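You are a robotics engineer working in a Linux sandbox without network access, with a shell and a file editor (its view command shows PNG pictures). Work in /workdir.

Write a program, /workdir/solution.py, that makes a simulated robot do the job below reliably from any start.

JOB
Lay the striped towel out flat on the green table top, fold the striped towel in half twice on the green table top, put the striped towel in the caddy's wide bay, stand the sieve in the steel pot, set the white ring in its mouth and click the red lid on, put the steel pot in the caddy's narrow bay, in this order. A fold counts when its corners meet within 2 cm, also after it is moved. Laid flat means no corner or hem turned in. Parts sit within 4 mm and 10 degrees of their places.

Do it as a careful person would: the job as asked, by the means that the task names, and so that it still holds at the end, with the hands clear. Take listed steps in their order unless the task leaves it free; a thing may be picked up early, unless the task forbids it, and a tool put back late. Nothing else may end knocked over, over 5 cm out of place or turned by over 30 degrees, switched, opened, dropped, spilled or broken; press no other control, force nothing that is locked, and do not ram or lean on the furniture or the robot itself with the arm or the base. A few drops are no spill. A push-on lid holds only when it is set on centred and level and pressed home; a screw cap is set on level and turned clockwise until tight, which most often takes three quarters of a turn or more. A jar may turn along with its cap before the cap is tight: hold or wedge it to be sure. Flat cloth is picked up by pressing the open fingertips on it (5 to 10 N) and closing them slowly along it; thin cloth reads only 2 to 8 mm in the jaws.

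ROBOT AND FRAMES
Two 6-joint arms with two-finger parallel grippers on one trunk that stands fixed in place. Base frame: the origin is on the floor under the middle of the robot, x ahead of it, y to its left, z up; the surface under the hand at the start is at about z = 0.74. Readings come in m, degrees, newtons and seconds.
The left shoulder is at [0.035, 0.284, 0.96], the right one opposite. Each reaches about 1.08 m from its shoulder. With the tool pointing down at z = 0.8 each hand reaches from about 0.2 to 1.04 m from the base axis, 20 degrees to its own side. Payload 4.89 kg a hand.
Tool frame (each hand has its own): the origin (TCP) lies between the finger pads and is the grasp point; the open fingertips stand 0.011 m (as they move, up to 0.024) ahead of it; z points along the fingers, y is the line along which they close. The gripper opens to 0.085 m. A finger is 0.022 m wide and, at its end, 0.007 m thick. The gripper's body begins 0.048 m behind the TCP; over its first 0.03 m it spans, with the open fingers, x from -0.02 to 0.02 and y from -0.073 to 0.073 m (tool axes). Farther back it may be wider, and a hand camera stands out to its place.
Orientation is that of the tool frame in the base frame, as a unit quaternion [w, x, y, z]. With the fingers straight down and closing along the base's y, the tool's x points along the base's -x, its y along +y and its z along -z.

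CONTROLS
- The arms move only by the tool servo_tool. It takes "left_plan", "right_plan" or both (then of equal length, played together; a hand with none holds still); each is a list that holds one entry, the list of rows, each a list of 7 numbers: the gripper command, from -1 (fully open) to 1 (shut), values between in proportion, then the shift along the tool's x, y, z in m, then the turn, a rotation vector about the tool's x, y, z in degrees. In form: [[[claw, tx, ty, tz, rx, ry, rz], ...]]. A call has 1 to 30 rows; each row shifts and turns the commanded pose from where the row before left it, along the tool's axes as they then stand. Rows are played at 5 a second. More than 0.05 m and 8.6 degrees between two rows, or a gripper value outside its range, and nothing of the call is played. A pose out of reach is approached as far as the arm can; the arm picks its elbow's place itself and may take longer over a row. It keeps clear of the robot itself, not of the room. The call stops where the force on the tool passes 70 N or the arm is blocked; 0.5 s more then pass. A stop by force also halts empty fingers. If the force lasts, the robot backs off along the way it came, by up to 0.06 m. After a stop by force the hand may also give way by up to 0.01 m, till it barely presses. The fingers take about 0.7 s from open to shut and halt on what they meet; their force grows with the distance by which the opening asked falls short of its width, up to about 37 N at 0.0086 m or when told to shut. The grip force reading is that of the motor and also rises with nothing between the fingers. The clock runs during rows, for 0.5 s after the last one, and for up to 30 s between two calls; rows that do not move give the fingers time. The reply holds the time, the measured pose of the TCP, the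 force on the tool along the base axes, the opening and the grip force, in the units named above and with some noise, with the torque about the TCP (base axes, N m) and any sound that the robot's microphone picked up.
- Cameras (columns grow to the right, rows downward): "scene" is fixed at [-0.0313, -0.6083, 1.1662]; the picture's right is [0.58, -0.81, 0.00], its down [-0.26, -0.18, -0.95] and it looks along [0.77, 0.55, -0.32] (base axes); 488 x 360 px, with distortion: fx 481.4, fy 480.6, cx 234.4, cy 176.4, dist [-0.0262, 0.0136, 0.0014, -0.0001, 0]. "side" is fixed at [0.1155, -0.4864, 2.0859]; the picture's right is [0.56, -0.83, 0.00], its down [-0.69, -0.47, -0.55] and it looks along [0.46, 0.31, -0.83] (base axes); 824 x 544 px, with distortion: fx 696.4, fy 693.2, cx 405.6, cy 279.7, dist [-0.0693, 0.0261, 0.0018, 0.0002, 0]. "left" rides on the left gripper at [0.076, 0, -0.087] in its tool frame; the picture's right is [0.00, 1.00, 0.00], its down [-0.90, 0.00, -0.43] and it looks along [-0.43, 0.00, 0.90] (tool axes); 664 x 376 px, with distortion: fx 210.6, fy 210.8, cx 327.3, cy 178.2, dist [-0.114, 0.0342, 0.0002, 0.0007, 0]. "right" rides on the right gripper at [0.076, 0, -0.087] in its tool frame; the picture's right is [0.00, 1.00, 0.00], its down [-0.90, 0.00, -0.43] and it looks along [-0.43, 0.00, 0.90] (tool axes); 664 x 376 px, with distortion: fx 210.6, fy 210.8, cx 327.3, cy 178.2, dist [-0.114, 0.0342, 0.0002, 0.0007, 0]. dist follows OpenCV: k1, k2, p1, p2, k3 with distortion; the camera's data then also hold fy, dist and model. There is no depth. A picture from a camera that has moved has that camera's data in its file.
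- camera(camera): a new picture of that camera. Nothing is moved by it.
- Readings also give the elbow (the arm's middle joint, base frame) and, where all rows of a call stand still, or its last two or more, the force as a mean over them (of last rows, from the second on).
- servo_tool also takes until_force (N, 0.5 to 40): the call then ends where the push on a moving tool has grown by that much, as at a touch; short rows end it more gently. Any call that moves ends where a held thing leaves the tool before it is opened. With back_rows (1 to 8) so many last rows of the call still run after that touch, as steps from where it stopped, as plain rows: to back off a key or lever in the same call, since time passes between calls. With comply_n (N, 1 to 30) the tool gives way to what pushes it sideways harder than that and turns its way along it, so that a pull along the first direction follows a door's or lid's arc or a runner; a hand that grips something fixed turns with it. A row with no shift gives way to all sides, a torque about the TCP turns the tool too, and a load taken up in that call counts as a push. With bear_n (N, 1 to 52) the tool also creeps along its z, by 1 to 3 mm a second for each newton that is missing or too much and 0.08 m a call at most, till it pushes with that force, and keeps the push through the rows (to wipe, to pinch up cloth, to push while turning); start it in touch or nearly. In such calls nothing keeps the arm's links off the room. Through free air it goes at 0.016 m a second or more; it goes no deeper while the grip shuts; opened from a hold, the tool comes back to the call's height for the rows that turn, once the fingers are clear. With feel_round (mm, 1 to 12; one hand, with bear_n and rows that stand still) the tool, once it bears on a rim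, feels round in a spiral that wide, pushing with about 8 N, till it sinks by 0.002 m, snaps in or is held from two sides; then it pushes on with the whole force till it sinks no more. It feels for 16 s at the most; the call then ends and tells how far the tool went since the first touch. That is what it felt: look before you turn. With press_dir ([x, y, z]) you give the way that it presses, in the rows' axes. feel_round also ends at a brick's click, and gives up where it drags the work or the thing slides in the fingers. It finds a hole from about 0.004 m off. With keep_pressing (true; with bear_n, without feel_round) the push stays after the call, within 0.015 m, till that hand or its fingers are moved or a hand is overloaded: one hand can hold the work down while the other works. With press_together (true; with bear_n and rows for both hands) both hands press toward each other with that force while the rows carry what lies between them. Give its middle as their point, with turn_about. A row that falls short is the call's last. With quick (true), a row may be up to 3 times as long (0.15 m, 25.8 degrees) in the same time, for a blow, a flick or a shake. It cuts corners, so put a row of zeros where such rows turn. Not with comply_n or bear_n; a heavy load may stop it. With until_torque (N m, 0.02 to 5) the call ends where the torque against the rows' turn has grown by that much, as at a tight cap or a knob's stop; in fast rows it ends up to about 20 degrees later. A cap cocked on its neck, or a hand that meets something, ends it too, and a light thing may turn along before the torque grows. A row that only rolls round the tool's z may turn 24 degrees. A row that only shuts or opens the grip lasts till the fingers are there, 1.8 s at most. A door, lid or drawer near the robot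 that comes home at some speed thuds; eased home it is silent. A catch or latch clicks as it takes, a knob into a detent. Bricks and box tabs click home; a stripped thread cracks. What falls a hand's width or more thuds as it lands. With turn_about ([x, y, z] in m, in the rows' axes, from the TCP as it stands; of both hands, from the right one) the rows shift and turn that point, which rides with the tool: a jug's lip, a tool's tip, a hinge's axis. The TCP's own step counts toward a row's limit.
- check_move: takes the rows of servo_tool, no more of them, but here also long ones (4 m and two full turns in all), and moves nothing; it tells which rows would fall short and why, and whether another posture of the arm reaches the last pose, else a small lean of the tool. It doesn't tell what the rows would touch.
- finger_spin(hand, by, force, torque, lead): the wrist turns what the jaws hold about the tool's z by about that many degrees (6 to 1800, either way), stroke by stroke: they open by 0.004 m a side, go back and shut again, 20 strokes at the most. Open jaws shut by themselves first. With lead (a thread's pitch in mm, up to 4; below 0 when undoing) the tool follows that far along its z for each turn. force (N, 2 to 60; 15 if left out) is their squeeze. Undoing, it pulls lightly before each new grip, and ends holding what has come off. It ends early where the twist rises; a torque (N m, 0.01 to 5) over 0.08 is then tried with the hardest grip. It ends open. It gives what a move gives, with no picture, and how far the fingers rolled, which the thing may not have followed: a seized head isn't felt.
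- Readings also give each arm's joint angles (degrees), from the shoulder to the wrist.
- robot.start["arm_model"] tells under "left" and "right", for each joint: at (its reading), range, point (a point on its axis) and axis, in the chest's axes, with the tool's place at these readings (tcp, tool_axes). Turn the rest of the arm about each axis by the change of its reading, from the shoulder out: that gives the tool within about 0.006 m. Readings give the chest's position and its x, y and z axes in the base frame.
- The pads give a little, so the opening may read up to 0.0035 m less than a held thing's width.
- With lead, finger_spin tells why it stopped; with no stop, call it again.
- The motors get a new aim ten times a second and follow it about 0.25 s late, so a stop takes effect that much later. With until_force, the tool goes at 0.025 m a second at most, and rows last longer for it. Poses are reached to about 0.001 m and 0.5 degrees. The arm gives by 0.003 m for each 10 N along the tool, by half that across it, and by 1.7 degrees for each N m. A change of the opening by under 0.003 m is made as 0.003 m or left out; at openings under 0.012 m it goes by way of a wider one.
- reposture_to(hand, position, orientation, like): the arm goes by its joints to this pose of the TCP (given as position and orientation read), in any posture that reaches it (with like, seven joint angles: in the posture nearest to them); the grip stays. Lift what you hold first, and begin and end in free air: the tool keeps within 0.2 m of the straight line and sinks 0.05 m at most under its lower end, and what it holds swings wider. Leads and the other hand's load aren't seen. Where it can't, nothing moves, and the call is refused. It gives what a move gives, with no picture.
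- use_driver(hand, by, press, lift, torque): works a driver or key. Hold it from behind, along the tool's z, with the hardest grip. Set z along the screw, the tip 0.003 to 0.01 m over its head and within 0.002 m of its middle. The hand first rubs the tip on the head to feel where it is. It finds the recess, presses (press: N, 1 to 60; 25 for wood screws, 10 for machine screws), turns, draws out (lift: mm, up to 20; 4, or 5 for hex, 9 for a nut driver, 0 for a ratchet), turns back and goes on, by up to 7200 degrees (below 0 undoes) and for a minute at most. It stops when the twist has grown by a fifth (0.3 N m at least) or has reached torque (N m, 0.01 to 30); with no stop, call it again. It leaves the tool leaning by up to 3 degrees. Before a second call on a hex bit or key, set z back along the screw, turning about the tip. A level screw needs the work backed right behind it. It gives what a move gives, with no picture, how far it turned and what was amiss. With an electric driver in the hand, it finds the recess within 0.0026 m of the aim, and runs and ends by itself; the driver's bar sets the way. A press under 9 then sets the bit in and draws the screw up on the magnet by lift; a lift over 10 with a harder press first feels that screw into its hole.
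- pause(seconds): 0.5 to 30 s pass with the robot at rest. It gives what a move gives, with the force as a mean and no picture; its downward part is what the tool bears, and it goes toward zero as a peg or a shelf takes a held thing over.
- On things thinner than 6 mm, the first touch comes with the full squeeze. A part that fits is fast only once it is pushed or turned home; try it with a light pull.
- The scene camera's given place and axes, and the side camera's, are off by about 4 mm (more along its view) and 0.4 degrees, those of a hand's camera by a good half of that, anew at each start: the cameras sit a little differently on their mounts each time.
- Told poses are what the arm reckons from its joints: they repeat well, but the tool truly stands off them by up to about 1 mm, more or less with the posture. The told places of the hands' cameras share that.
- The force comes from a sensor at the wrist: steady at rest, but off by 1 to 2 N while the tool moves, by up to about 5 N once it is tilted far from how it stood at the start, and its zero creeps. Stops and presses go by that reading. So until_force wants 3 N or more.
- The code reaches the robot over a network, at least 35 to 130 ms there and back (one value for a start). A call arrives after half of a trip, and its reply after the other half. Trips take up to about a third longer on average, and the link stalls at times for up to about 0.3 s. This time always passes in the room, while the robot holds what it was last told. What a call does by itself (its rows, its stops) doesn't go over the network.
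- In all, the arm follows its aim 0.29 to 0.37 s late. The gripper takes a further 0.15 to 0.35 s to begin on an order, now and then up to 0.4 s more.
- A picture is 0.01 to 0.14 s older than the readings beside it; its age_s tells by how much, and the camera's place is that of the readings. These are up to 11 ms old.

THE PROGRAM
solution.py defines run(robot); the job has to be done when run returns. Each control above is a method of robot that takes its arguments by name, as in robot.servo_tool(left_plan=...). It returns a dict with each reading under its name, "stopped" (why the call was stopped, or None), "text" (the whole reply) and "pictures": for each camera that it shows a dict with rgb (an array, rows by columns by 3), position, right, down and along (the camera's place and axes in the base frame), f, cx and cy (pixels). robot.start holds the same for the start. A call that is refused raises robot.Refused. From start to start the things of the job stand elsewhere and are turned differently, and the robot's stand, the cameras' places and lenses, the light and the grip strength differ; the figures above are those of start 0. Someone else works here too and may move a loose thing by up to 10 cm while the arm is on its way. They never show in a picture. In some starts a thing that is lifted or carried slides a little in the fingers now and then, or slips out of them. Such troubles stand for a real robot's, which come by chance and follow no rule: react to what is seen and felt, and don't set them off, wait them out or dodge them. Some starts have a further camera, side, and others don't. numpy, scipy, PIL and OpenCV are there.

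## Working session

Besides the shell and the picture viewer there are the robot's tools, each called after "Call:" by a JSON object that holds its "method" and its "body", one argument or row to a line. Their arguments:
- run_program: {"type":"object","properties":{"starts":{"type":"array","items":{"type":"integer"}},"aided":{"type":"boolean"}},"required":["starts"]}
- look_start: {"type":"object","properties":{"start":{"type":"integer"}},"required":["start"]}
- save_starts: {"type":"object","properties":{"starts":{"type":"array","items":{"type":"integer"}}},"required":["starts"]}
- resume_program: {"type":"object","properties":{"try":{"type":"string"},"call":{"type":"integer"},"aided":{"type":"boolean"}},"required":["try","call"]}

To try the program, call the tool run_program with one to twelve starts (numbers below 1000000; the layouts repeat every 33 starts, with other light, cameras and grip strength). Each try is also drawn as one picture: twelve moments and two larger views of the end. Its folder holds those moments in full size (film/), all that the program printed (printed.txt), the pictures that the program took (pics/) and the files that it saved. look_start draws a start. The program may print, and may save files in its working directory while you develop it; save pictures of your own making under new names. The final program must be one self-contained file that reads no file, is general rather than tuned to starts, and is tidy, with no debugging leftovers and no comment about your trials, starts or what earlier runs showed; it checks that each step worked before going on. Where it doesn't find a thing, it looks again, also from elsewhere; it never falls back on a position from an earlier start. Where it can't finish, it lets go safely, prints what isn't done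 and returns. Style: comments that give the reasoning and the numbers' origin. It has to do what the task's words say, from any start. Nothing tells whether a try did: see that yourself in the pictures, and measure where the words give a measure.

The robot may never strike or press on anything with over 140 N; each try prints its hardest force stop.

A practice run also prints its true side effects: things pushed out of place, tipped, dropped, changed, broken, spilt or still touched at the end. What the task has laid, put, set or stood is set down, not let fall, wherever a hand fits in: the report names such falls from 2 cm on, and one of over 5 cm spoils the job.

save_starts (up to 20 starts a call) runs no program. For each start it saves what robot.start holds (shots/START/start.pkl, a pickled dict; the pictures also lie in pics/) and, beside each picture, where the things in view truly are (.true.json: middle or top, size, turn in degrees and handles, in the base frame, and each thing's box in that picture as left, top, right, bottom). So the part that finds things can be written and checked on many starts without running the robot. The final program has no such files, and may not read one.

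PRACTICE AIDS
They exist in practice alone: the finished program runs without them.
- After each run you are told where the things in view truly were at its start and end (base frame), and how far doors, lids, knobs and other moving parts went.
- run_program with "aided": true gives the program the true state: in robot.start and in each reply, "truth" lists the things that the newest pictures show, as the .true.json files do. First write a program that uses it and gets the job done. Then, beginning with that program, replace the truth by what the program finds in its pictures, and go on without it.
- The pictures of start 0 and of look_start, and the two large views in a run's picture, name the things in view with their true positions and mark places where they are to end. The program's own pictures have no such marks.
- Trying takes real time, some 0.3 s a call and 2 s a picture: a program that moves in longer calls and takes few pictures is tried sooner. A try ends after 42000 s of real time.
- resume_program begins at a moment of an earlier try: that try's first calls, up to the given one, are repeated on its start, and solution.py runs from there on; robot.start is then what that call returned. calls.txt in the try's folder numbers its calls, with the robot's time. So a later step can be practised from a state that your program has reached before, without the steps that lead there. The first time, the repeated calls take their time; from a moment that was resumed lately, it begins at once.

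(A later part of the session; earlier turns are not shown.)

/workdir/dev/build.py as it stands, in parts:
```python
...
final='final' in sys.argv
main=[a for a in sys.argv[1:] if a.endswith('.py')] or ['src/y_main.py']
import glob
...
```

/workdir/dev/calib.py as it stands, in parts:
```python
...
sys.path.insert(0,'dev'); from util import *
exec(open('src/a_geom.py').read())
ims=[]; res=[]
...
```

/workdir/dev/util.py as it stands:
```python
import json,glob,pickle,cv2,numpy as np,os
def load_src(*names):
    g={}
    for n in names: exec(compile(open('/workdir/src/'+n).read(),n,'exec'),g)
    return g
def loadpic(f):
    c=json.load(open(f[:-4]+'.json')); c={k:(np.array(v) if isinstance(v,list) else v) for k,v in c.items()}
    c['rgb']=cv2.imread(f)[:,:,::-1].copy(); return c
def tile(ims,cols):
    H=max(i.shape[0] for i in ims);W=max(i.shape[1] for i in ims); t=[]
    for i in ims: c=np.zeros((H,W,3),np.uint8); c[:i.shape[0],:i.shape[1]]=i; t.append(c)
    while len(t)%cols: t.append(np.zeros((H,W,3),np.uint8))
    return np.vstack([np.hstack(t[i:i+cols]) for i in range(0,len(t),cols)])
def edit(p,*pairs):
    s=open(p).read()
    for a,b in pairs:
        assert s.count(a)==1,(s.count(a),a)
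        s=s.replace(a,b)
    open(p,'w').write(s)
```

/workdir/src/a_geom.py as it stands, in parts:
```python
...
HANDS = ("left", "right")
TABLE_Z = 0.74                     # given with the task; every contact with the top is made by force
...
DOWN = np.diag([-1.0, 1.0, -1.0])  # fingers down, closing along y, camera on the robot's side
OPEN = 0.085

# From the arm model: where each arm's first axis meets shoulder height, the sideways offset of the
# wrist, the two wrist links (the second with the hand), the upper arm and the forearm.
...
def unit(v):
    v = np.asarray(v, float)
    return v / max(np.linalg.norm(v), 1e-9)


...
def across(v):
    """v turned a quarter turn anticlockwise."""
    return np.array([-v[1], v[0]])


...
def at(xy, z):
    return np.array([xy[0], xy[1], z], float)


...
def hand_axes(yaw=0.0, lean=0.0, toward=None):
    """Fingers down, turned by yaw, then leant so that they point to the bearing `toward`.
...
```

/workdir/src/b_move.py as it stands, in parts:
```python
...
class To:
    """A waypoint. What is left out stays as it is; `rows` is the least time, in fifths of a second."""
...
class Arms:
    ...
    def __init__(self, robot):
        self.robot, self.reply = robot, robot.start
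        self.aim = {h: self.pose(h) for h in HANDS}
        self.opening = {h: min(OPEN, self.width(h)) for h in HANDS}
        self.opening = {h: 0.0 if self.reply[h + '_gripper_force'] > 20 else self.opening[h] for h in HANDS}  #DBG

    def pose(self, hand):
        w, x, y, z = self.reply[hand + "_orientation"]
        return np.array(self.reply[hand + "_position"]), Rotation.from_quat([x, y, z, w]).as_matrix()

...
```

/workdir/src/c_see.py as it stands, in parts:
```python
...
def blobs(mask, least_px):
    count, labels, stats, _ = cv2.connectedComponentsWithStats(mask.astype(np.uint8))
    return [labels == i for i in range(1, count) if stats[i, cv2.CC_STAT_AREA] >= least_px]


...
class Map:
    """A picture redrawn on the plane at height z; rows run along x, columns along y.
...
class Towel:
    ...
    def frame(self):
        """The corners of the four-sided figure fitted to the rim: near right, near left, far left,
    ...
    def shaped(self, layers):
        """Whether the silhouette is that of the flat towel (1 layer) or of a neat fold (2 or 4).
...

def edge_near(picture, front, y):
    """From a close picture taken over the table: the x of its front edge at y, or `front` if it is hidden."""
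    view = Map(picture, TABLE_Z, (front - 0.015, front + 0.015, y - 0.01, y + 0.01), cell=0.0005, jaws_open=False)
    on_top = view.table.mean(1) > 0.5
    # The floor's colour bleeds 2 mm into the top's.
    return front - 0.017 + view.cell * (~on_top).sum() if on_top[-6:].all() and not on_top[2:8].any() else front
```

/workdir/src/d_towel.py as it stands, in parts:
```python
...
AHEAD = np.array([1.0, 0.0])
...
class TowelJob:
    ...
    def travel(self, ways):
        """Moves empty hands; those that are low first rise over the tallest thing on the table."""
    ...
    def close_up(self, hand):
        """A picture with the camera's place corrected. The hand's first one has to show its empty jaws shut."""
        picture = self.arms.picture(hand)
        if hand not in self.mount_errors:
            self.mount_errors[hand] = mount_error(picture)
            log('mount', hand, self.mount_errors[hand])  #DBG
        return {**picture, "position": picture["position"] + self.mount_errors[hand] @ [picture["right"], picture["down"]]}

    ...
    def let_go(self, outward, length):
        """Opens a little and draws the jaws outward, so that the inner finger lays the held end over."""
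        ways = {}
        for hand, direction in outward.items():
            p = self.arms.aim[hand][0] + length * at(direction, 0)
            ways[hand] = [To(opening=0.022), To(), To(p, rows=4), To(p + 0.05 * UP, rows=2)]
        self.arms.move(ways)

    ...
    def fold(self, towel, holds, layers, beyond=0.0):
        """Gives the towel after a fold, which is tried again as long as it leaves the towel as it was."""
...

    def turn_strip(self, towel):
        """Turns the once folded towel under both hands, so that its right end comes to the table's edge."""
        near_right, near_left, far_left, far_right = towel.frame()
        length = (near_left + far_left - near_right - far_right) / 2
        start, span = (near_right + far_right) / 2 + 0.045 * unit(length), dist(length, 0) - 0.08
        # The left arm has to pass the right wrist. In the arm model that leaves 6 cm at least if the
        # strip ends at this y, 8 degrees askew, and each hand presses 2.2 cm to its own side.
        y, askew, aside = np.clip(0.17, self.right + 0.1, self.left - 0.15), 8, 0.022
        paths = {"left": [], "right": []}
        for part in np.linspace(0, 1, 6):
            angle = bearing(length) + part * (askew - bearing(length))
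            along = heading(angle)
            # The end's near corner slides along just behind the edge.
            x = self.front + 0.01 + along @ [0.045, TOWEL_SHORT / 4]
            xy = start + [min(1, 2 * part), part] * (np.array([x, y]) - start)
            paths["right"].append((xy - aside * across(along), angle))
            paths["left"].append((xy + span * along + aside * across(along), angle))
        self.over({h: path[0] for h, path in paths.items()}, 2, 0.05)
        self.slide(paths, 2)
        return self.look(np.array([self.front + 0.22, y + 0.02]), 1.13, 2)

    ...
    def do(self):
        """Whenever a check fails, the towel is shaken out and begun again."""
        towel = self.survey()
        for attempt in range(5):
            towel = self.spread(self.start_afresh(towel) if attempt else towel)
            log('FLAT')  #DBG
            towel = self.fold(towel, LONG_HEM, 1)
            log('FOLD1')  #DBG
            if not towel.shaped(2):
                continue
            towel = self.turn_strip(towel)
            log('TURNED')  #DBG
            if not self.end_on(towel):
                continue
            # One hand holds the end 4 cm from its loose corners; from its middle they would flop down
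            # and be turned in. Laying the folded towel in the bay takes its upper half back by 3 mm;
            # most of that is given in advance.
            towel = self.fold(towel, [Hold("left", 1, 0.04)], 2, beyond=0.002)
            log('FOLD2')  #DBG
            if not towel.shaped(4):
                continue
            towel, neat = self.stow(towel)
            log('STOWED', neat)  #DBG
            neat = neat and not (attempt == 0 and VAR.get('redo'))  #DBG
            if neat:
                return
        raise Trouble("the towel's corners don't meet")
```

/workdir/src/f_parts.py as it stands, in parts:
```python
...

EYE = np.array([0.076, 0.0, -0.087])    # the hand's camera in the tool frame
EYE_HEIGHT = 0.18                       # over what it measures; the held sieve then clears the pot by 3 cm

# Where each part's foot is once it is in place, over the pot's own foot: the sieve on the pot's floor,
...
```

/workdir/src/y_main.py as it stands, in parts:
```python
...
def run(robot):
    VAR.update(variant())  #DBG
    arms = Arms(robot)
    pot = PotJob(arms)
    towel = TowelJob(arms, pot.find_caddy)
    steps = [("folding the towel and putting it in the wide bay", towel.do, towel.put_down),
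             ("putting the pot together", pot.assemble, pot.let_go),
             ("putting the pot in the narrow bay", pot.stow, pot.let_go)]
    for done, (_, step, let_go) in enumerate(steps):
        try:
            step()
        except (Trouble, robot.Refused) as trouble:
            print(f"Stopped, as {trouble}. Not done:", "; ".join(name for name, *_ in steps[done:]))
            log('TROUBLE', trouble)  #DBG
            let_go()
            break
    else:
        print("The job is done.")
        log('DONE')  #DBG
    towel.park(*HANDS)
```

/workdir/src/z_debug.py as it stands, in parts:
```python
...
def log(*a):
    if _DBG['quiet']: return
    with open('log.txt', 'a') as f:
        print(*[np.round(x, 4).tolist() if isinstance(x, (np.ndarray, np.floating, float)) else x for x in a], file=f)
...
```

```bash
cd /workdir; cat > /tmp/e.py <<'EOF'
import sys; sys.path.insert(0,'dev')
from util import edit
edit('src/f_parts.py',('''EYE = np.array([0.076, 0.0, -0.087])    # the hand's camera in the tool frame
EYE_HEIGHT = 0.18                       # over what it measures; the held sieve then clears the pot by 3 cm
''','''EYE_HEIGHT = 0.18       # of the camera over what it measures; the held sieve then clears the pot by 3 cm
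'''))
edit('src/a_geom.py',('''OPEN = 0.085
''','''OPEN = 0.085
EYE = np.array([0.076, 0.0, -0.087])    # a hand's camera in its tool frame
'''))
edit('src/c_see.py',('''def edge_near(picture''','''def height_at(picture, corner):
    """From a low picture: how high the cloth stands over the table within 12 mm of a far corner.
    Each ray that meets cloth is followed to where it passes the corner."""
    view = Map(picture, TABLE_Z, (corner[0] - 0.06, corner[0] + 0.18, corner[1] - 0.04, corner[1] + 0.04), cell=0.001)
    cloth = max(blobs(view.cloth(), 0.0005 / view.cell ** 2), key=np.sum, default=view.seen)
    rays, ahead = view.xy[cloth] - view.eye[:2], corner - view.eye[:2]
    part = ahead @ ahead / (rays @ ahead)
    near = np.abs(part * (rays @ across(unit(ahead)))) < 0.012
    return (view.eye[2] - TABLE_Z) * (1 - part[near].min(initial=1))


def edge_near(picture'''))
edit('src/d_towel.py',('''    def turn_strip(self, towel):''','''    def corner_height(self, towel):
        """How high the four corners stand after the second fold. From above, one that has curled up
        looks flat; seen from 22 degrees over the table, it stands out against the green."""
        corner, axes = towel.frame()[3], hand_axes(0, 45)
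        self.travel({"left": [To(at(corner - 0.2 * AHEAD, TABLE_Z + 0.08) - axes @ EYE, axes), To()]})
        height = height_at(self.close_up("left"), corner)
        log('height', height)  #DBG
        return height

    def turn_strip(self, towel):'''),
('''            if not towel.shaped(4):
                continue
            towel, neat''','''            # Of the 2 cm that the corners may be apart, 6 mm are left for their offset and for the carry.
            if not towel.shaped(4) or self.corner_height(towel) > 0.014:
                continue
            towel, neat'''))
edit('src/b_move.py',('''        self.aim = {h: self.pose(h) for h in HANDS}
        self.opening = {h: min''','''        self.aim = {}
        self.aim_at_readings()
        self.opening = {h: min'''),
('''    def pose(self, hand):''','''    def aim_at_readings(self):
        self.aim.update({h: self.pose(h) for h in HANDS})

    def pose(self, hand):'''))
edit('src/y_main.py',('''            let_go()
            break''','''            arms.aim_at_readings()
            let_go()
            break'''))
EOF
python3 /tmp/e.py; python3 - <<'EOF'
import sys,re,ast; sys.path.insert(0,'/workdir/dev')
from util import *
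g=load_src('a_geom.py','c_see.py','z_debug.py'); g['_DBG']['quiet']=True; globals().update(g)
for d in ('034_start322','035_start283','036_start323'):
    fs=sorted(glob.glob(f'runs/{d}/pics/*_left.png'))[-4:-2]
    L=open(f'runs/{d}/log.txt').read()
    corner=np.array(ast.literal_eval(re.search(r'frame (.*)',L)[1])[3])
    print(d,[round(1000*height_at(loadpic(f),corner),1) for f in fs])
EOF
python3 dev/build.py; cat dev/fake2.py | head -90
```

```text
034_start322 [np.float64(19.3), np.float64(19.5)]
035_start283 [np.float64(18.2), np.float64(18.2)]
036_start323 [np.float64(4.6), np.float64(5.0)]
1901 lines
# dry run with a made-up towel: checks reach, wrist, arm-to-arm clearance
import sys; sys.path.insert(0,'dev')
import kin; import fake; from fake import *
g={}; exec(compile(open('/workdir/solution.py').read(),'/workdir/solution.py','exec'),g); fake.g=g
dx,dy=float(sys.argv[1]),float(sys.argv[2])
def caps(h,p,A):
    w=p-0.242*A[:,2]; al=g['at'](g['heading'](g['arm_heading'](h,w)),0); ax=g['at'](g['across'](al[:2]),0); inw=ax*(-1 if h=='left' else 1)
    w1=w-0.1*g['unit'](np.cross(A[:,2],ax)); B=g['ARM_BASE'][h]; f=w1-0.127*inw; v=f-B; r,z=v@al,v[2]; L=min(np.hypot(r,z),0.8169)
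    a=np.arctan2(z,r)+np.arccos((0.425**2+L*L-0.392**2)/(2*0.425*L)); E=B+0.425*(np.cos(a)*al+np.sin(a)*g['UP'])
    flex=180-np.degrees(np.arccos((0.425**2+0.392**2-L*L)/(2*0.425*0.392)))
    if flex>155: print('ELBOW',h,p,flex)
    return {'upper':(B+0.138*inw,E+0.138*inw,0.06),'elbow':(E,E+0.15*inw,0.06),'fore':(E,f,0.045),'w1':(f,w1,0.045),'w2':(w1,w,0.045),'hand':(w,p-0.06*A[:,2],0.045),
      'link':(p+A@(0,.06,-.07),p+A@(0,-.06,-.07),0.02),'cam':(p+A@(0.076,0.02,-.1),p+A@(0.076,-0.02,-.1),0.025)}
def clearance(st):
    a,b=caps('left',*st['left']),caps('right',*st['right']); t=np.linspace(0,1,12)[:,None]
    return min((np.linalg.norm((x[0]+t*(x[1]-x[0]))[:,None]-(y[0]+t*(y[1]-y[0])),axis=-1).min()-x[2]-y[2],k,l) for k,x in a.items() for l,y in b.items())
old=g['Arms'].rows
def rows(s,ways,quick):
    st=dict(s.aim); out=old(s,ways,quick); worst=(9,)
    for i in range(len(next(iter(out.values())))):
        for h in out:
            r=out[h][i]; p,A=st[h]; st[h]=p+A@r[1:4],A@Rotation.from_rotvec(r[4:],degrees=True).as_matrix()
        worst=min(worst,clearance(st))
        for h in out:
            j=kin.joints(h,*st[h])
            if j is None or j[3]>270.5 or j[1]>108 or j[2]>160 or not 15<j[4]<165: print('JOINT',s.reply['time_s'],h,st[h][0],j)
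    if worst[0]<0.07: print('CLOSE',s.reply['time_s'],round(worst[0],3),worst[1:],{h:st[h][0] for h in st})
    return out
g['Arms'].rows=rows
class T:
    found=True; whole=True
    def __init__(s,x0,x1,y0,y1,n,end=1):
        s.f=np.array([[x0,y0],[x0,y1],[x1,y1],[x1,y0]])+[dx,dy]; s.n=n; s.end=end; s.centre=s.f.mean(0); s.rim=s.f; s.area=.1
        s.mask=np.zeros((9,9),bool); s.mask[2:7,2:7]=1
        class V: xy=s.centre+np.zeros((9,9,2))
        s.view=V
    def frame(s): return s.f
    def shaped(s,n): return n==s.n
    def open_end(s): return np.array([s.end,0.1])
    def corners(s): return []
    def tips(s): return []
Y=0.17-dy
one=[T(.635,.77,-.035,.375,2),T(.616,1.028,Y-.068,Y+.068,2),T(.635,.84,Y-.068,Y+.068,4),T(.635,.84,Y-.068,Y+.068,4,-1)]
one[-1].open_end=lambda:np.array([-1,0.])
seq=[T(.635,.91,-.035,.375,1)]+one+[T(.635,.91,-.035,.375,1)]*2+one
J=g['TowelJob']
def survey(s):
    s.front,s.right,s.left=0.604+dx,-0.1+dy,0.47+dy; s.middle=np.array([0.774+dx,0.165+dy]); return T(.635,.91,-.035,.375,1)
def look(s,near,height=1.05,layers=1,right_up_to=0): s.view(near,'left',height); return seq.pop(0)
J.survey,J.look=survey,look
g['Towel']=lambda v:T(.8,1.01,-.28,-.14,4); g['dbg_towel']=lambda t:0; g['Map']=lambda *a:0
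g['corner_near']=lambda pic,guess,*a: guess+0.002; g['edge_near']=lambda p,f,y:f
class C:
    narrow_side=np.array([0,-1.]); wide_bay=np.array([0.905+dx,-0.213+dy]); picture=0; centre=wide_bay-[0,.037]; found=whole=True
    def __init__(s,p): pass
    def holds(s,p): return True
g['Caddy']=C; g['variant']=lambda:{'redo':1}
g['PotJob'].assemble=g['PotJob'].stow=lambda s:0
g['PotJob'].find_caddy=lambda s:(s.look_down(C.centre-[.1,0],1.12,0,0.085),C(0))[1]
g['LEAST_GRIP']={1:0,2:0,4:0}
os.makedirs('/tmp/fake',exist_ok=True); os.chdir('/tmp/fake'); open('log.txt','w')
g['run'](Fake(5,['/workdir/runs/020_start4/pics/000_left.png']))
```

```bash
cd /workdir; sed -i "s/^g\['corner_near'\]=/g['height_at']=lambda *a:0.005; g['corner_near']=/" dev/fake2.py; for a in "0 0" "0 0.1" "0.05 0"; do echo == $a; python3 dev/fake2.py $a 2>&1 | cut -c1-200 | tail -8; done; echo '[{"limit":1000}]' > /tmp/var.json; echo 0 > /tmp/ctr; cp src/d_towel.py dev/d_towel_037.py
```

```text
== 0 0
The job is done.
== 0 0.1
The job is done.
== 0.05 0
CLOSE 54.8 0.065 ('w1', 'hand') {'left': array([1.034 , 0.2366, 0.7638]), 'right': array([0.721 , 0.1482, 0.7612])}
CLOSE 59.1 0.065 ('w1', 'hand') {'left': array([1.0346, 0.2367, 0.824 ]), 'right': array([0.721 , 0.1482, 0.8211])}
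CLOSE 60.2 0.065 ('w1', 'hand') {'left': array([0.8478, 0.1974, 1.129 ]), 'right': array([ 0.62, -0.25,  1.02])}
CLOSE 205.1 0.065 ('w1', 'hand') {'left': array([1.034 , 0.2366, 0.7638]), 'right': array([0.721 , 0.1482, 0.7612])}
CLOSE 209.4 0.065 ('w1', 'hand') {'left': array([1.0346, 0.2367, 0.824 ]), 'right': array([0.721 , 0.1482, 0.8211])}
CLOSE 210.5 0.065 ('w1', 'hand') {'left': array([0.8478, 0.1974, 1.129 ]), 'right': array([ 0.62, -0.25,  1.02])}
The job is done.
```

Call:
{"method": "run_program", "body": {
  "starts": [330,331,332,333,334,335,336,337,338,339,340,341],
  "aided": true
}}

```text
start 330: the program ran to its end; ended at 460 s after 267 calls; force stops 0; side effects: none; picture: runs/037_start330/film.png
truly, at the start (base frame, m): striped towel middle [0.906, 0.158, 0.758], its own corners [[0.771, 0.143, 0.773], [0.868, 0.166, 0.741], [1.013, 0.237, 0.741], [0.919, 0.06, 0.741]], 25% lying open; green table top top [0.875, 0.15, 0.74], turned -90.0 degrees; caddy's wide bay top [0.905, -0.213, 0.745], turned -90.0 degrees; steel pot middle [0.669, -0.248, 0.768], turned -95.0 degrees; brass sieve middle [0.625, -0.123, 0.764], turned 88.0 degrees; splash ring middle [0.701, -0.119, 0.747], turned -79.0 degrees; washer lid middle [0.679, -0.325, 0.75], turned 166.0 degrees; caddy's narrow bay top [0.905, -0.34, 0.745], turned -90.0 degrees
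truly, at the end (base frame, m): striped towel middle [0.903, -0.207, 0.749], its own corners [[0.802, -0.142, 0.746], [0.805, -0.143, 0.748], [0.8, -0.142, 0.757], [0.806, -0.141, 0.757]], 26% lying open; green table top top [0.875, 0.15, 0.74], turned -90.0 degrees; caddy's wide bay top [0.905, -0.212, 0.745], turned -90.0 degrees; steel pot middle [0.901, -0.341, 0.773], turned -98.0 degrees; brass sieve middle [0.901, -0.341, 0.773], turned 88.0 degrees; splash ring middle [0.901, -0.341, 0.802], turned -81.0 degrees; washer lid middle [0.901, -0.341, 0.802], turned 171.0 degrees; caddy's narrow bay top [0.905, -0.34, 0.745], turned -90.0 degrees; folded yellow t-shirt middle [0.808, 0.548, 0.77], turned -89.0 degrees; folded yellow t-shirt middle [0.803, 0.552, 0.75], turned -91.0 degrees; door lever middle [0.489, 0.772, 1.021], turned to -0.0 degrees (shut 0.0, open 40.0); wooden caddy middle [0.905, -0.25, 0.756], turned -90.0 degrees
truly, parts that move: door lever turns from 0 (shut) to 40 (open) degrees: -0 at the start, -0 to -0 on the way, -0 at the end
The job is done.

start 331: the program ran to its end; ended at 1018 s after 492 calls; force stops 0; side effects: none; picture: runs/037_start331/film.png
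truly, at the start (base frame, m): striped towel middle [0.885, 0.292, 0.76], its own corners [[0.782, 0.235, 0.761], [0.839, 0.297, 0.741], [0.993, 0.381, 0.741], [0.931, 0.208, 0.741]], 22% lying open; green table top top [0.875, 0.2, 0.74], turned -90.0 degrees; caddy's wide bay top [0.905, -0.163, 0.745], turned -90.0 degrees; steel pot middle [0.725, -0.175, 0.768], turned 165.0 degrees; brass sieve middle [0.653, -0.161, 0.764], turned 76.0 degrees; splash ring middle [0.721, -0.248, 0.747], turned -175.0 degrees; washer lid middle [0.679, -0.323, 0.75], turned 89.0 degrees; caddy's narrow bay top [0.905, -0.29, 0.745], turned -90.0 degrees
truly, at the end (base frame, m): striped towel middle [0.773, 0.287, 0.751], its own corners [[0.698, 0.242, 0.741], [0.847, 0.115, 0.741], [0.757, 0.331, 0.741], [0.717, 0.454, 0.749]], 38% lying open; green table top top [0.875, 0.2, 0.74], turned -90.0 degrees; caddy's wide bay top [0.905, -0.163, 0.745], turned -90.0 degrees; steel pot middle [0.725, -0.175, 0.768], turned 165.0 degrees; brass sieve middle [0.653, -0.161, 0.764], turned 76.0 degrees; splash ring middle [0.721, -0.248, 0.747], turned -175.0 degrees; washer lid middle [0.679, -0.323, 0.75], turned 89.0 degrees; caddy's narrow bay top [0.905, -0.29, 0.745], turned -90.0 degrees; folded yellow t-shirt middle [0.808, 0.598, 0.77], turned -89.0 degrees; folded yellow t-shirt middle [0.803, 0.602, 0.75], turned -91.0 degrees; wooden caddy middle [0.905, -0.2, 0.756], turned -90.0 degrees; door lever middle [0.489, 0.822, 1.021], turned to -0.0 degrees (shut 0.0, open 40.0)
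truly, parts that move: door lever turns from 0 (shut) to 40 (open) degrees: -0 at the start, -0 to -0 on the way, -0 at the end
Stopped, as dev time limit. Not done: folding the towel and putting it in the wide bay; putting the pot together; putting the pot in the narrow bay

start 332: the program ran to its end; ended at 612 s after 360 calls; force stops 0; side effects: none; picture: runs/037_start332/film.png
truly, at the start (base frame, m): striped towel middle [0.968, 0.261, 0.76], its own corners [[0.838, 0.206, 0.758], [0.927, 0.228, 0.741], [1.053, 0.365, 0.741], [1.004, 0.356, 0.741]], 20% lying open; green table top top [0.875, 0.2, 0.74], turned -90.0 degrees; caddy's wide bay top [0.905, -0.163, 0.745], turned -90.0 degrees; steel pot middle [0.718, -0.111, 0.768], turned -159.0 degrees; brass sieve middle [0.667, -0.247, 0.764], turned 60.0 degrees; splash ring middle [0.624, -0.069, 0.747], turned -14.0 degrees; washer lid middle [0.669, -0.331, 0.75], turned 28.0 degrees; caddy's narrow bay top [0.905, -0.29, 0.745], turned -90.0 degrees
truly, at the end (base frame, m): striped towel middle [0.905, -0.156, 0.749], its own corners [[0.805, -0.091, 0.755], [0.803, -0.095, 0.756], [0.804, -0.091, 0.75], [0.806, -0.091, 0.746]], 26% lying open; green table top top [0.875, 0.2, 0.74], turned -90.0 degrees; caddy's wide bay top [0.905, -0.163, 0.745], turned -90.0 degrees; steel pot middle [0.903, -0.29, 0.773], turned -164.0 degrees; brass sieve middle [0.904, -0.29, 0.773], turned 57.0 degrees; splash ring middle [0.903, -0.29, 0.802], turned -18.0 degrees; washer lid middle [0.903, -0.29, 0.802], turned 28.0 degrees; caddy's narrow bay top [0.905, -0.29, 0.745], turned -90.0 degrees; folded yellow t-shirt middle [0.808, 0.598, 0.77], turned -89.0 degrees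; folded yellow t-shirt middle [0.803, 0.602, 0.75], turned -91.0 degrees; wooden caddy middle [0.905, -0.2, 0.756], turned -90.0 degrees; door lever middle [0.489, 0.822, 1.021], turned to -0.0 degrees (shut 0.0, open 40.0)
truly, parts that move: door lever turns from 0 (shut) to 40 (open) degrees: -0 at the start, -0 to -0 on the way, -0 at the end
The job is done.

start 333: the program ran to its end; ended at 1000 s after 566 calls; force stops 0; side effects: none; picture: runs/037_start333/film.png
truly, at the start (base frame, m): striped towel middle [0.922, 0.25, 0.762], its own corners [[0.818, 0.205, 0.743], [0.882, 0.26, 0.741], [1.029, 0.329, 0.741], [0.976, 0.196, 0.754]], 18% lying open; green table top top [0.875, 0.2, 0.74], turned -90.0 degrees; caddy's wide bay top [0.905, -0.163, 0.745], turned -90.0 degrees; steel pot middle [0.665, -0.089, 0.768], turned -34.0 degrees; brass sieve middle [0.704, -0.196, 0.764], turned 93.0 degrees; splash ring middle [0.638, -0.174, 0.747], turned -165.0 degrees; washer lid middle [0.699, -0.269, 0.75], turned -118.0 degrees; caddy's narrow bay top [0.905, -0.29, 0.745], turned -90.0 degrees; wooden caddy middle [0.905, -0.2, 0.756], turned -90.0 degrees; folded yellow t-shirt middle [0.808, 0.598, 0.77], turned -89.0 degrees
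truly, at the end (base frame, m): striped towel middle [0.899, -0.155, 0.75], its own corners [[0.805, -0.09, 0.761], [0.803, -0.09, 0.749], [0.818, -0.097, 0.749], [0.797, -0.091, 0.748]], 25% lying open; green table top top [0.875, 0.2, 0.74], turned -90.0 degrees; caddy's wide bay top [0.905, -0.163, 0.745], turned -90.0 degrees; steel pot middle [0.903, -0.291, 0.773], turned -34.0 degrees; brass sieve middle [0.903, -0.29, 0.773], turned 92.0 degrees; splash ring middle [0.903, -0.291, 0.802], turned -164.0 degrees; washer lid middle [0.903, -0.291, 0.802], turned -118.0 degrees; caddy's narrow bay top [0.905, -0.29, 0.745], turned -90.0 degrees; folded yellow t-shirt middle [0.808, 0.598, 0.77], turned -89.0 degrees; folded yellow t-shirt middle [0.803, 0.602, 0.75], turned -91.0 degrees; wooden caddy middle [0.905, -0.2, 0.756], turned -90.0 degrees; door lever middle [0.489, 0.822, 1.021], turned to -0.0 degrees (shut 0.0, open 40.0)
truly, parts that move: door lever turns from 0 (shut) to 40 (open) degrees: -0 at the start, -0 to -0 on the way, -0 at the end
The job is done.

start 334: the program ran to its end; ended at 325 s after 201 calls; force stops 0; side effects: none; picture: runs/037_start334/film.png
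truly, at the start (base frame, m): striped towel middle [0.892, 0.228, 0.76], its own corners [[0.766, 0.186, 0.748], [0.842, 0.236, 0.741], [1.011, 0.299, 0.741], [0.933, 0.164, 0.741]], 21% lying open; green table top top [0.875, 0.15, 0.74], turned -90.0 degrees; caddy's wide bay top [0.905, -0.213, 0.745], turned -90.0 degrees; steel pot middle [0.723, -0.13, 0.768], turned 51.0 degrees; brass sieve middle [0.716, -0.205, 0.764], turned -179.0 degrees; splash ring middle [0.649, -0.285, 0.747], turned 60.0 degrees; washer lid middle [0.674, -0.37, 0.75], turned 114.0 degrees; caddy's narrow bay top [0.905, -0.34, 0.745], turned -90.0 degrees; folded yellow t-shirt middle [0.808, 0.548, 0.77], turned -89.0 degrees; folded yellow t-shirt middle [0.803, 0.552, 0.75], turned -91.0 degrees
truly, at the end (base frame, m): striped towel middle [0.903, -0.208, 0.749], its own corners [[0.8, -0.143, 0.746], [0.806, -0.141, 0.746], [0.807, -0.14, 0.753], [0.806, -0.145, 0.751]], 26% lying open; green table top top [0.875, 0.15, 0.74], turned -90.0 degrees; caddy's wide bay top [0.905, -0.212, 0.745], turned -90.0 degrees; steel pot middle [0.905, -0.34, 0.773], turned 46.0 degrees; brass sieve middle [0.905, -0.341, 0.773], turned 174.0 degrees; splash ring middle [0.905, -0.34, 0.802], turned 55.0 degrees; washer lid middle [0.905, -0.34, 0.802], turned 114.0 degrees; caddy's narrow bay top [0.905, -0.34, 0.745], turned -90.0 degrees; folded yellow t-shirt middle [0.808, 0.548, 0.77], turned -89.0 degrees; folded yellow t-shirt middle [0.803, 0.552, 0.75], turned -91.0 degrees; wooden caddy middle [0.905, -0.25, 0.756], turned -90.0 degrees
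The job is done.

start 335: the program ran to its end; ended at 354 s after 225 calls; force stops 0; side effects: none; picture: runs/037_start335/film.png
truly, at the start (base frame, m): striped towel middle [0.899, 0.213, 0.757], its own corners [[0.785, 0.183, 0.744], [0.857, 0.223, 0.741], [1.022, 0.28, 0.741], [0.922, 0.129, 0.741]], 23% lying open; green table top top [0.875, 0.15, 0.74], turned -90.0 degrees; caddy's wide bay top [0.905, -0.213, 0.745], turned -90.0 degrees; steel pot middle [0.72, -0.126, 0.768], turned -80.0 degrees; brass sieve middle [0.69, -0.283, 0.764], turned -137.0 degrees; splash ring middle [0.696, -0.202, 0.747], turned -162.0 degrees; washer lid middle [0.69, -0.382, 0.75], turned 66.0 degrees; caddy's narrow bay top [0.905, -0.34, 0.745], turned -90.0 degrees; wooden caddy middle [0.905, -0.25, 0.756], turned -90.0 degrees
truly, at the end (base frame, m): striped towel middle [0.911, -0.206, 0.749], its own corners [[0.812, -0.142, 0.755], [0.808, -0.15, 0.749], [0.808, -0.144, 0.748], [0.811, -0.144, 0.746]], 26% lying open; green table top top [0.875, 0.15, 0.74], turned -90.0 degrees; caddy's wide bay top [0.905, -0.213, 0.745], turned -90.0 degrees; steel pot middle [0.905, -0.338, 0.773], turned -83.0 degrees; brass sieve middle [0.904, -0.337, 0.773], turned -134.0 degrees; splash ring middle [0.905, -0.338, 0.802], turned -164.0 degrees; washer lid middle [0.905, -0.338, 0.802], turned 66.0 degrees; caddy's narrow bay top [0.905, -0.34, 0.745], turned -90.0 degrees; folded yellow t-shirt middle [0.808, 0.548, 0.77], turned -89.0 degrees; folded yellow t-shirt middle [0.803, 0.552, 0.75], turned -91.0 degrees; door lever middle [0.489, 0.772, 1.021], turned to -0.0 degrees (shut 0.0, open 40.0); wooden caddy middle [0.905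, -0.25, 0.756], turned -90.0 degrees
truly, parts that move: door lever turns from 0 (shut) to 40 (open) degrees: -0 at the start, -0 to -0 on the way, -0 at the end
The job is done.

start 336: the program ran to its end; ended at 1004 s after 547 calls; force stops 0; side effects: none; picture: runs/037_start336/film.png
truly, at the start (base frame, m): striped towel middle [0.87, 0.256, 0.76], its own corners [[0.757, 0.228, 0.757], [0.834, 0.257, 0.741], [0.994, 0.332, 0.741], [0.895, 0.164, 0.741]], 23% lying open; green table top top [0.875, 0.2, 0.74], turned -90.0 degrees; caddy's wide bay top [0.905, -0.163, 0.745], turned -90.0 degrees; steel pot middle [0.642, -0.214, 0.768], turned -19.0 degrees; brass sieve middle [0.683, -0.105, 0.764], turned -94.0 degrees; splash ring middle [0.726, -0.221, 0.747], turned 174.0 degrees; washer lid middle [0.67, -0.308, 0.75], turned 173.0 degrees; caddy's narrow bay top [0.905, -0.29, 0.745], turned -90.0 degrees; wooden caddy middle [0.905, -0.2, 0.756], turned -90.0 degrees
truly, at the end (base frame, m): striped towel middle [0.902, -0.159, 0.749], its own corners [[0.804, -0.098, 0.746], [0.805, -0.097, 0.748], [0.796, -0.097, 0.752], [0.804, -0.094, 0.755]], 26% lying open; green table top top [0.875, 0.2, 0.74], turned -90.0 degrees; caddy's wide bay top [0.905, -0.163, 0.745], turned -90.0 degrees; steel pot middle [0.644, -0.216, 0.768], turned -23.0 degrees; brass sieve middle [0.644, -0.215, 0.768], turned -98.0 degrees; splash ring middle [0.644, -0.216, 0.797], turned 171.0 degrees; washer lid middle [0.644, -0.216, 0.797], turned 173.0 degrees; caddy's narrow bay top [0.905, -0.29, 0.745], turned -90.0 degrees; folded yellow t-shirt middle [0.808, 0.598, 0.77], turned -89.0 degrees; folded yellow t-shirt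 middle [0.803, 0.602, 0.75], turned -91.0 degrees; wooden caddy middle [0.905, -0.2, 0.756], turned -90.0 degrees; door lever middle [0.489, 0.822, 1.021], turned to -0.0 degrees (shut 0.0, open 40.0)
truly, parts that move: door lever turns from 0 (shut) to 40 (open) degrees: -0 at the start, -0 to -0 on the way, -0 at the end
Stopped, as dev time limit. Not done: putting the pot in the narrow bay

start 337: the program ran to its end; ended at 346 s after 209 calls; force stops 0; side effects: none; picture: runs/037_start337/film.png
truly, at the start (base frame, m): striped towel middle [0.93, 0.218, 0.756], its own corners [[0.816, 0.162, 0.754], [0.882, 0.215, 0.741], [1.046, 0.29, 0.741], [0.957, 0.33, 0.741]], 24% lying open; green table top top [0.875, 0.15, 0.74], turned -90.0 degrees; caddy's wide bay top [0.905, -0.213, 0.745], turned -90.0 degrees; steel pot middle [0.707, -0.172, 0.768], turned 125.0 degrees; brass sieve middle [0.643, -0.319, 0.764], turned 91.0 degrees; splash ring middle [0.643, -0.246, 0.747], turned -3.0 degrees; washer lid middle [0.718, -0.353, 0.75], turned 49.0 degrees; caddy's narrow bay top [0.905, -0.34, 0.745], turned -90.0 degrees; wooden caddy middle [0.905, -0.25, 0.756], turned -90.0 degrees
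truly, at the end (base frame, m): striped towel middle [0.91, -0.21, 0.749], its own corners [[0.806, -0.143, 0.749], [0.81, -0.146, 0.751], [0.812, -0.145, 0.746], [0.813, -0.144, 0.748]], 26% lying open; green table top top [0.875, 0.15, 0.74], turned -90.0 degrees; caddy's wide bay top [0.905, -0.213, 0.745], turned -90.0 degrees; steel pot middle [0.904, -0.34, 0.773], turned 124.0 degrees; brass sieve middle [0.905, -0.341, 0.773], turned 92.0 degrees; splash ring middle [0.904, -0.34, 0.802], turned -4.0 degrees; washer lid middle [0.904, -0.34, 0.802], turned 49.0 degrees; caddy's narrow bay top [0.905, -0.34, 0.745], turned -90.0 degrees; folded yellow t-shirt middle [0.808, 0.548, 0.77], turned -89.0 degrees; folded yellow t-shirt middle [0.803, 0.552, 0.75], turned -91.0 degrees; door lever middle [0.489, 0.772, 1.021], turned to -0.0 degrees (shut 0.0, open 40.0); wooden caddy middle [0.905, -0.25, 0.756], turned -90.0 degrees
truly, parts that move: door lever turns from 0 (shut) to 40 (open) degrees: -0 at the start, -0 to -0 on the way, -0 at the end
The job is done.

start 338: the program ran to its end; ended at 340 s after 206 calls; force stops 0; side effects: none; picture: runs/037_start338/film.png
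truly, at the start (base frame, m): striped towel middle [0.906, 0.265, 0.762], its own corners [[0.793, 0.222, 0.748], [0.867, 0.274, 0.741], [1.016, 0.344, 0.741], [0.959, 0.185, 0.741]], 21% lying open; green table top top [0.875, 0.2, 0.74], turned -90.0 degrees; caddy's wide bay top [0.905, -0.163, 0.745], turned -90.0 degrees; steel pot middle [0.716, -0.07, 0.768], turned 35.0 degrees; brass sieve middle [0.636, -0.21, 0.764], turned 130.0 degrees; splash ring middle [0.728, -0.31, 0.747], turned -75.0 degrees; washer lid middle [0.632, -0.324, 0.75], turned -34.0 degrees; caddy's narrow bay top [0.905, -0.29, 0.745], turned -90.0 degrees; folded yellow t-shirt middle [0.808, 0.598, 0.77], turned -89.0 degrees; folded yellow t-shirt middle [0.803, 0.602, 0.75], turned -91.0 degrees
truly, at the end (base frame, m): striped towel middle [0.909, -0.16, 0.749], its own corners [[0.808, -0.097, 0.753], [0.81, -0.098, 0.752], [0.805, -0.101, 0.753], [0.807, -0.098, 0.746]], 26% lying open; green table top top [0.875, 0.2, 0.74], turned -90.0 degrees; caddy's wide bay top [0.905, -0.163, 0.745], turned -90.0 degrees; steel pot middle [0.903, -0.291, 0.773], turned 35.0 degrees; brass sieve middle [0.902, -0.291, 0.773], turned 132.0 degrees; splash ring middle [0.903, -0.291, 0.802], turned -76.0 degrees; washer lid middle [0.903, -0.291, 0.802], turned -34.0 degrees; caddy's narrow bay top [0.905, -0.29, 0.745], turned -90.0 degrees; folded yellow t-shirt middle [0.808, 0.598, 0.77], turned -89.0 degrees; folded yellow t-shirt middle [0.803, 0.602, 0.75], turned -91.0 degrees; wooden caddy middle [0.905, -0.2, 0.756], turned -90.0 degrees; door lever middle [0.489, 0.822, 1.021], turned to -0.0 degrees (shut 0.0, open 40.0)
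truly, parts that move: door lever turns from 0 (shut) to 40 (open) degrees: -0 at the start, -0 to -0 on the way, -0 at the end
The job is done.

start 339: the program ran to its end; ended at 495 s after 315 calls; force stops 0; side effects: none; picture: runs/037_start339/film.png
truly, at the start (base frame, m): striped towel middle [0.844, 0.194, 0.759], its own corners [[0.736, 0.158, 0.744], [0.811, 0.187, 0.741], [0.948, 0.293, 0.741], [0.812, 0.222, 0.785]], 21% lying open; green table top top [0.875, 0.15, 0.74], turned -90.0 degrees; caddy's wide bay top [0.905, -0.213, 0.745], turned -90.0 degrees; steel pot middle [0.721, -0.193, 0.768], turned -176.0 degrees; brass sieve middle [0.656, -0.149, 0.764], turned -72.0 degrees; splash ring middle [0.718, -0.276, 0.747], turned -150.0 degrees; washer lid middle [0.722, -0.362, 0.75], turned 165.0 degrees; caddy's narrow bay top [0.905, -0.34, 0.745], turned -90.0 degrees; folded yellow t-shirt middle [0.808, 0.548, 0.77], turned -89.0 degrees; folded yellow t-shirt middle [0.803, 0.552, 0.75], turned -91.0 degrees; wooden caddy middle [0.905, -0.25, 0.756], turned -90.0 degrees
truly, at the end (base frame, m): striped towel middle [0.905, -0.208, 0.749], its own corners [[0.802, -0.146, 0.747], [0.805, -0.148, 0.748], [0.807, -0.141, 0.755], [0.809, -0.143, 0.756]], 26% lying open; green table top top [0.875, 0.15, 0.74], turned -90.0 degrees; caddy's wide bay top [0.905, -0.212, 0.745], turned -90.0 degrees; steel pot middle [0.903, -0.339, 0.773], turned -176.0 degrees; brass sieve middle [0.903, -0.339, 0.773], turned -72.0 degrees; splash ring middle [0.902, -0.34, 0.802], turned -150.0 degrees; washer lid middle [0.903, -0.339, 0.802], turned 166.0 degrees; caddy's narrow bay top [0.905, -0.34, 0.745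], turned -90.0 degrees; folded yellow t-shirt middle [0.808, 0.548, 0.77], turned -89.0 degrees; folded yellow t-shirt middle [0.803, 0.552, 0.75], turned -91.0 degrees; wooden caddy middle [0.905, -0.25, 0.756], turned -90.0 degrees
truly, parts that move: door lever turns from 0 (shut) to 40 (open) degrees: -0 at the start, -0 to -0 on the way, -0 at the end
The job is done.

start 340: the program ran to its end; ended at 1016 s after 478 calls; force stops 0; side effects: none; picture: runs/037_start340/film.png
truly, at the start (base frame, m): striped towel middle [0.907, 0.221, 0.762], its own corners [[0.802, 0.167, 0.744], [0.865, 0.23, 0.741], [1.012, 0.302, 0.741], [0.95, 0.155, 0.741]], 20% lying open; green table top top [0.875, 0.15, 0.74], turned -90.0 degrees; caddy's wide bay top [0.905, -0.213, 0.745], turned -90.0 degrees; steel pot middle [0.615, -0.201, 0.768], turned -80.0 degrees; brass sieve middle [0.717, -0.172, 0.764], turned -75.0 degrees; splash ring middle [0.694, -0.315, 0.747], turned -165.0 degrees; washer lid middle [0.717, -0.418, 0.75], turned -70.0 degrees; caddy's narrow bay top [0.905, -0.34, 0.745], turned -90.0 degrees; wooden caddy middle [0.905, -0.25, 0.756], turned -90.0 degrees
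truly, at the end (base frame, m): striped towel middle [0.719, 0.255, 0.749], its own corners [[0.836, 0.097, 0.741], [0.74, 0.135, 0.744], [0.821, 0.4, 0.741], [0.755, 0.355, 0.745]], 48% lying open; green table top top [0.875, 0.15, 0.74], turned -90.0 degrees; caddy's wide bay top [0.905, -0.213, 0.745], turned -90.0 degrees; steel pot middle [0.615, -0.201, 0.768], turned -80.0 degrees; brass sieve middle [0.717, -0.172, 0.764], turned -75.0 degrees; splash ring middle [0.694, -0.315, 0.747], turned -165.0 degrees; washer lid middle [0.717, -0.418, 0.75], turned -70.0 degrees; caddy's narrow bay top [0.905, -0.34, 0.745], turned -90.0 degrees; folded yellow t-shirt middle [0.808, 0.548, 0.77], turned -89.0 degrees; folded yellow t-shirt middle [0.803, 0.552, 0.75], turned -91.0 degrees; door lever middle [0.489, 0.772, 1.021], turned to -0.0 degrees (shut 0.0, open 40.0); wooden caddy middle [0.905, -0.25, 0.756], turned -90.0 degrees
truly, parts that move: door lever turns from 0 (shut) to 40 (open) degrees: -0 at the start, -0 to -0 on the way, -0 at the end
Stopped, as dev time limit. Not done: folding the towel and putting it in the wide bay; putting the pot together; putting the pot in the narrow bay

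start 341: the program ran to its end; ended at 382 s after 224 calls; force stops 0; side effects: none; picture: runs/037_start341/film.png
truly, at the start (base frame, m): striped towel middle [0.842, 0.19, 0.759], its own corners [[0.715, 0.16, 0.764], [0.803, 0.201, 0.741], [0.952, 0.267, 0.741], [0.846, 0.094, 0.741]], 24% lying open; green table top top [0.875, 0.15, 0.74], turned -90.0 degrees; caddy's wide bay top [0.905, -0.213, 0.745], turned -90.0 degrees; steel pot middle [0.651, -0.274, 0.768], turned 73.0 degrees; brass sieve middle [0.703, -0.154, 0.764], turned -22.0 degrees; splash ring middle [0.73, -0.26, 0.747], turned 178.0 degrees; washer lid middle [0.704, -0.359, 0.75], turned 174.0 degrees; caddy's narrow bay top [0.905, -0.34, 0.745], turned -90.0 degrees; wooden caddy middle [0.905, -0.25, 0.756], turned -90.0 degrees
truly, at the end (base frame, m): striped towel middle [0.906, -0.208, 0.749], its own corners [[0.805, -0.145, 0.753], [0.805, -0.145, 0.749], [0.803, -0.147, 0.747], [0.805, -0.147, 0.746]], 26% lying open; green table top top [0.875, 0.15, 0.74], turned -90.0 degrees; caddy's wide bay top [0.905, -0.213, 0.745], turned -90.0 degrees; steel pot middle [0.902, -0.339, 0.773], turned 70.0 degrees; brass sieve middle [0.902, -0.34, 0.773], turned -26.0 degrees; splash ring middle [0.902, -0.34, 0.802], turned 178.0 degrees; washer lid middle [0.902, -0.339, 0.802], turned 174.0 degrees; caddy's narrow bay top [0.905, -0.34, 0.745], turned -90.0 degrees; folded yellow t-shirt middle [0.808, 0.548, 0.77], turned -89.0 degrees; folded yellow t-shirt middle [0.803, 0.552, 0.75], turned -91.0 degrees; wooden caddy middle [0.905, -0.25, 0.756], turned -90.0 degrees
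The job is done.
```

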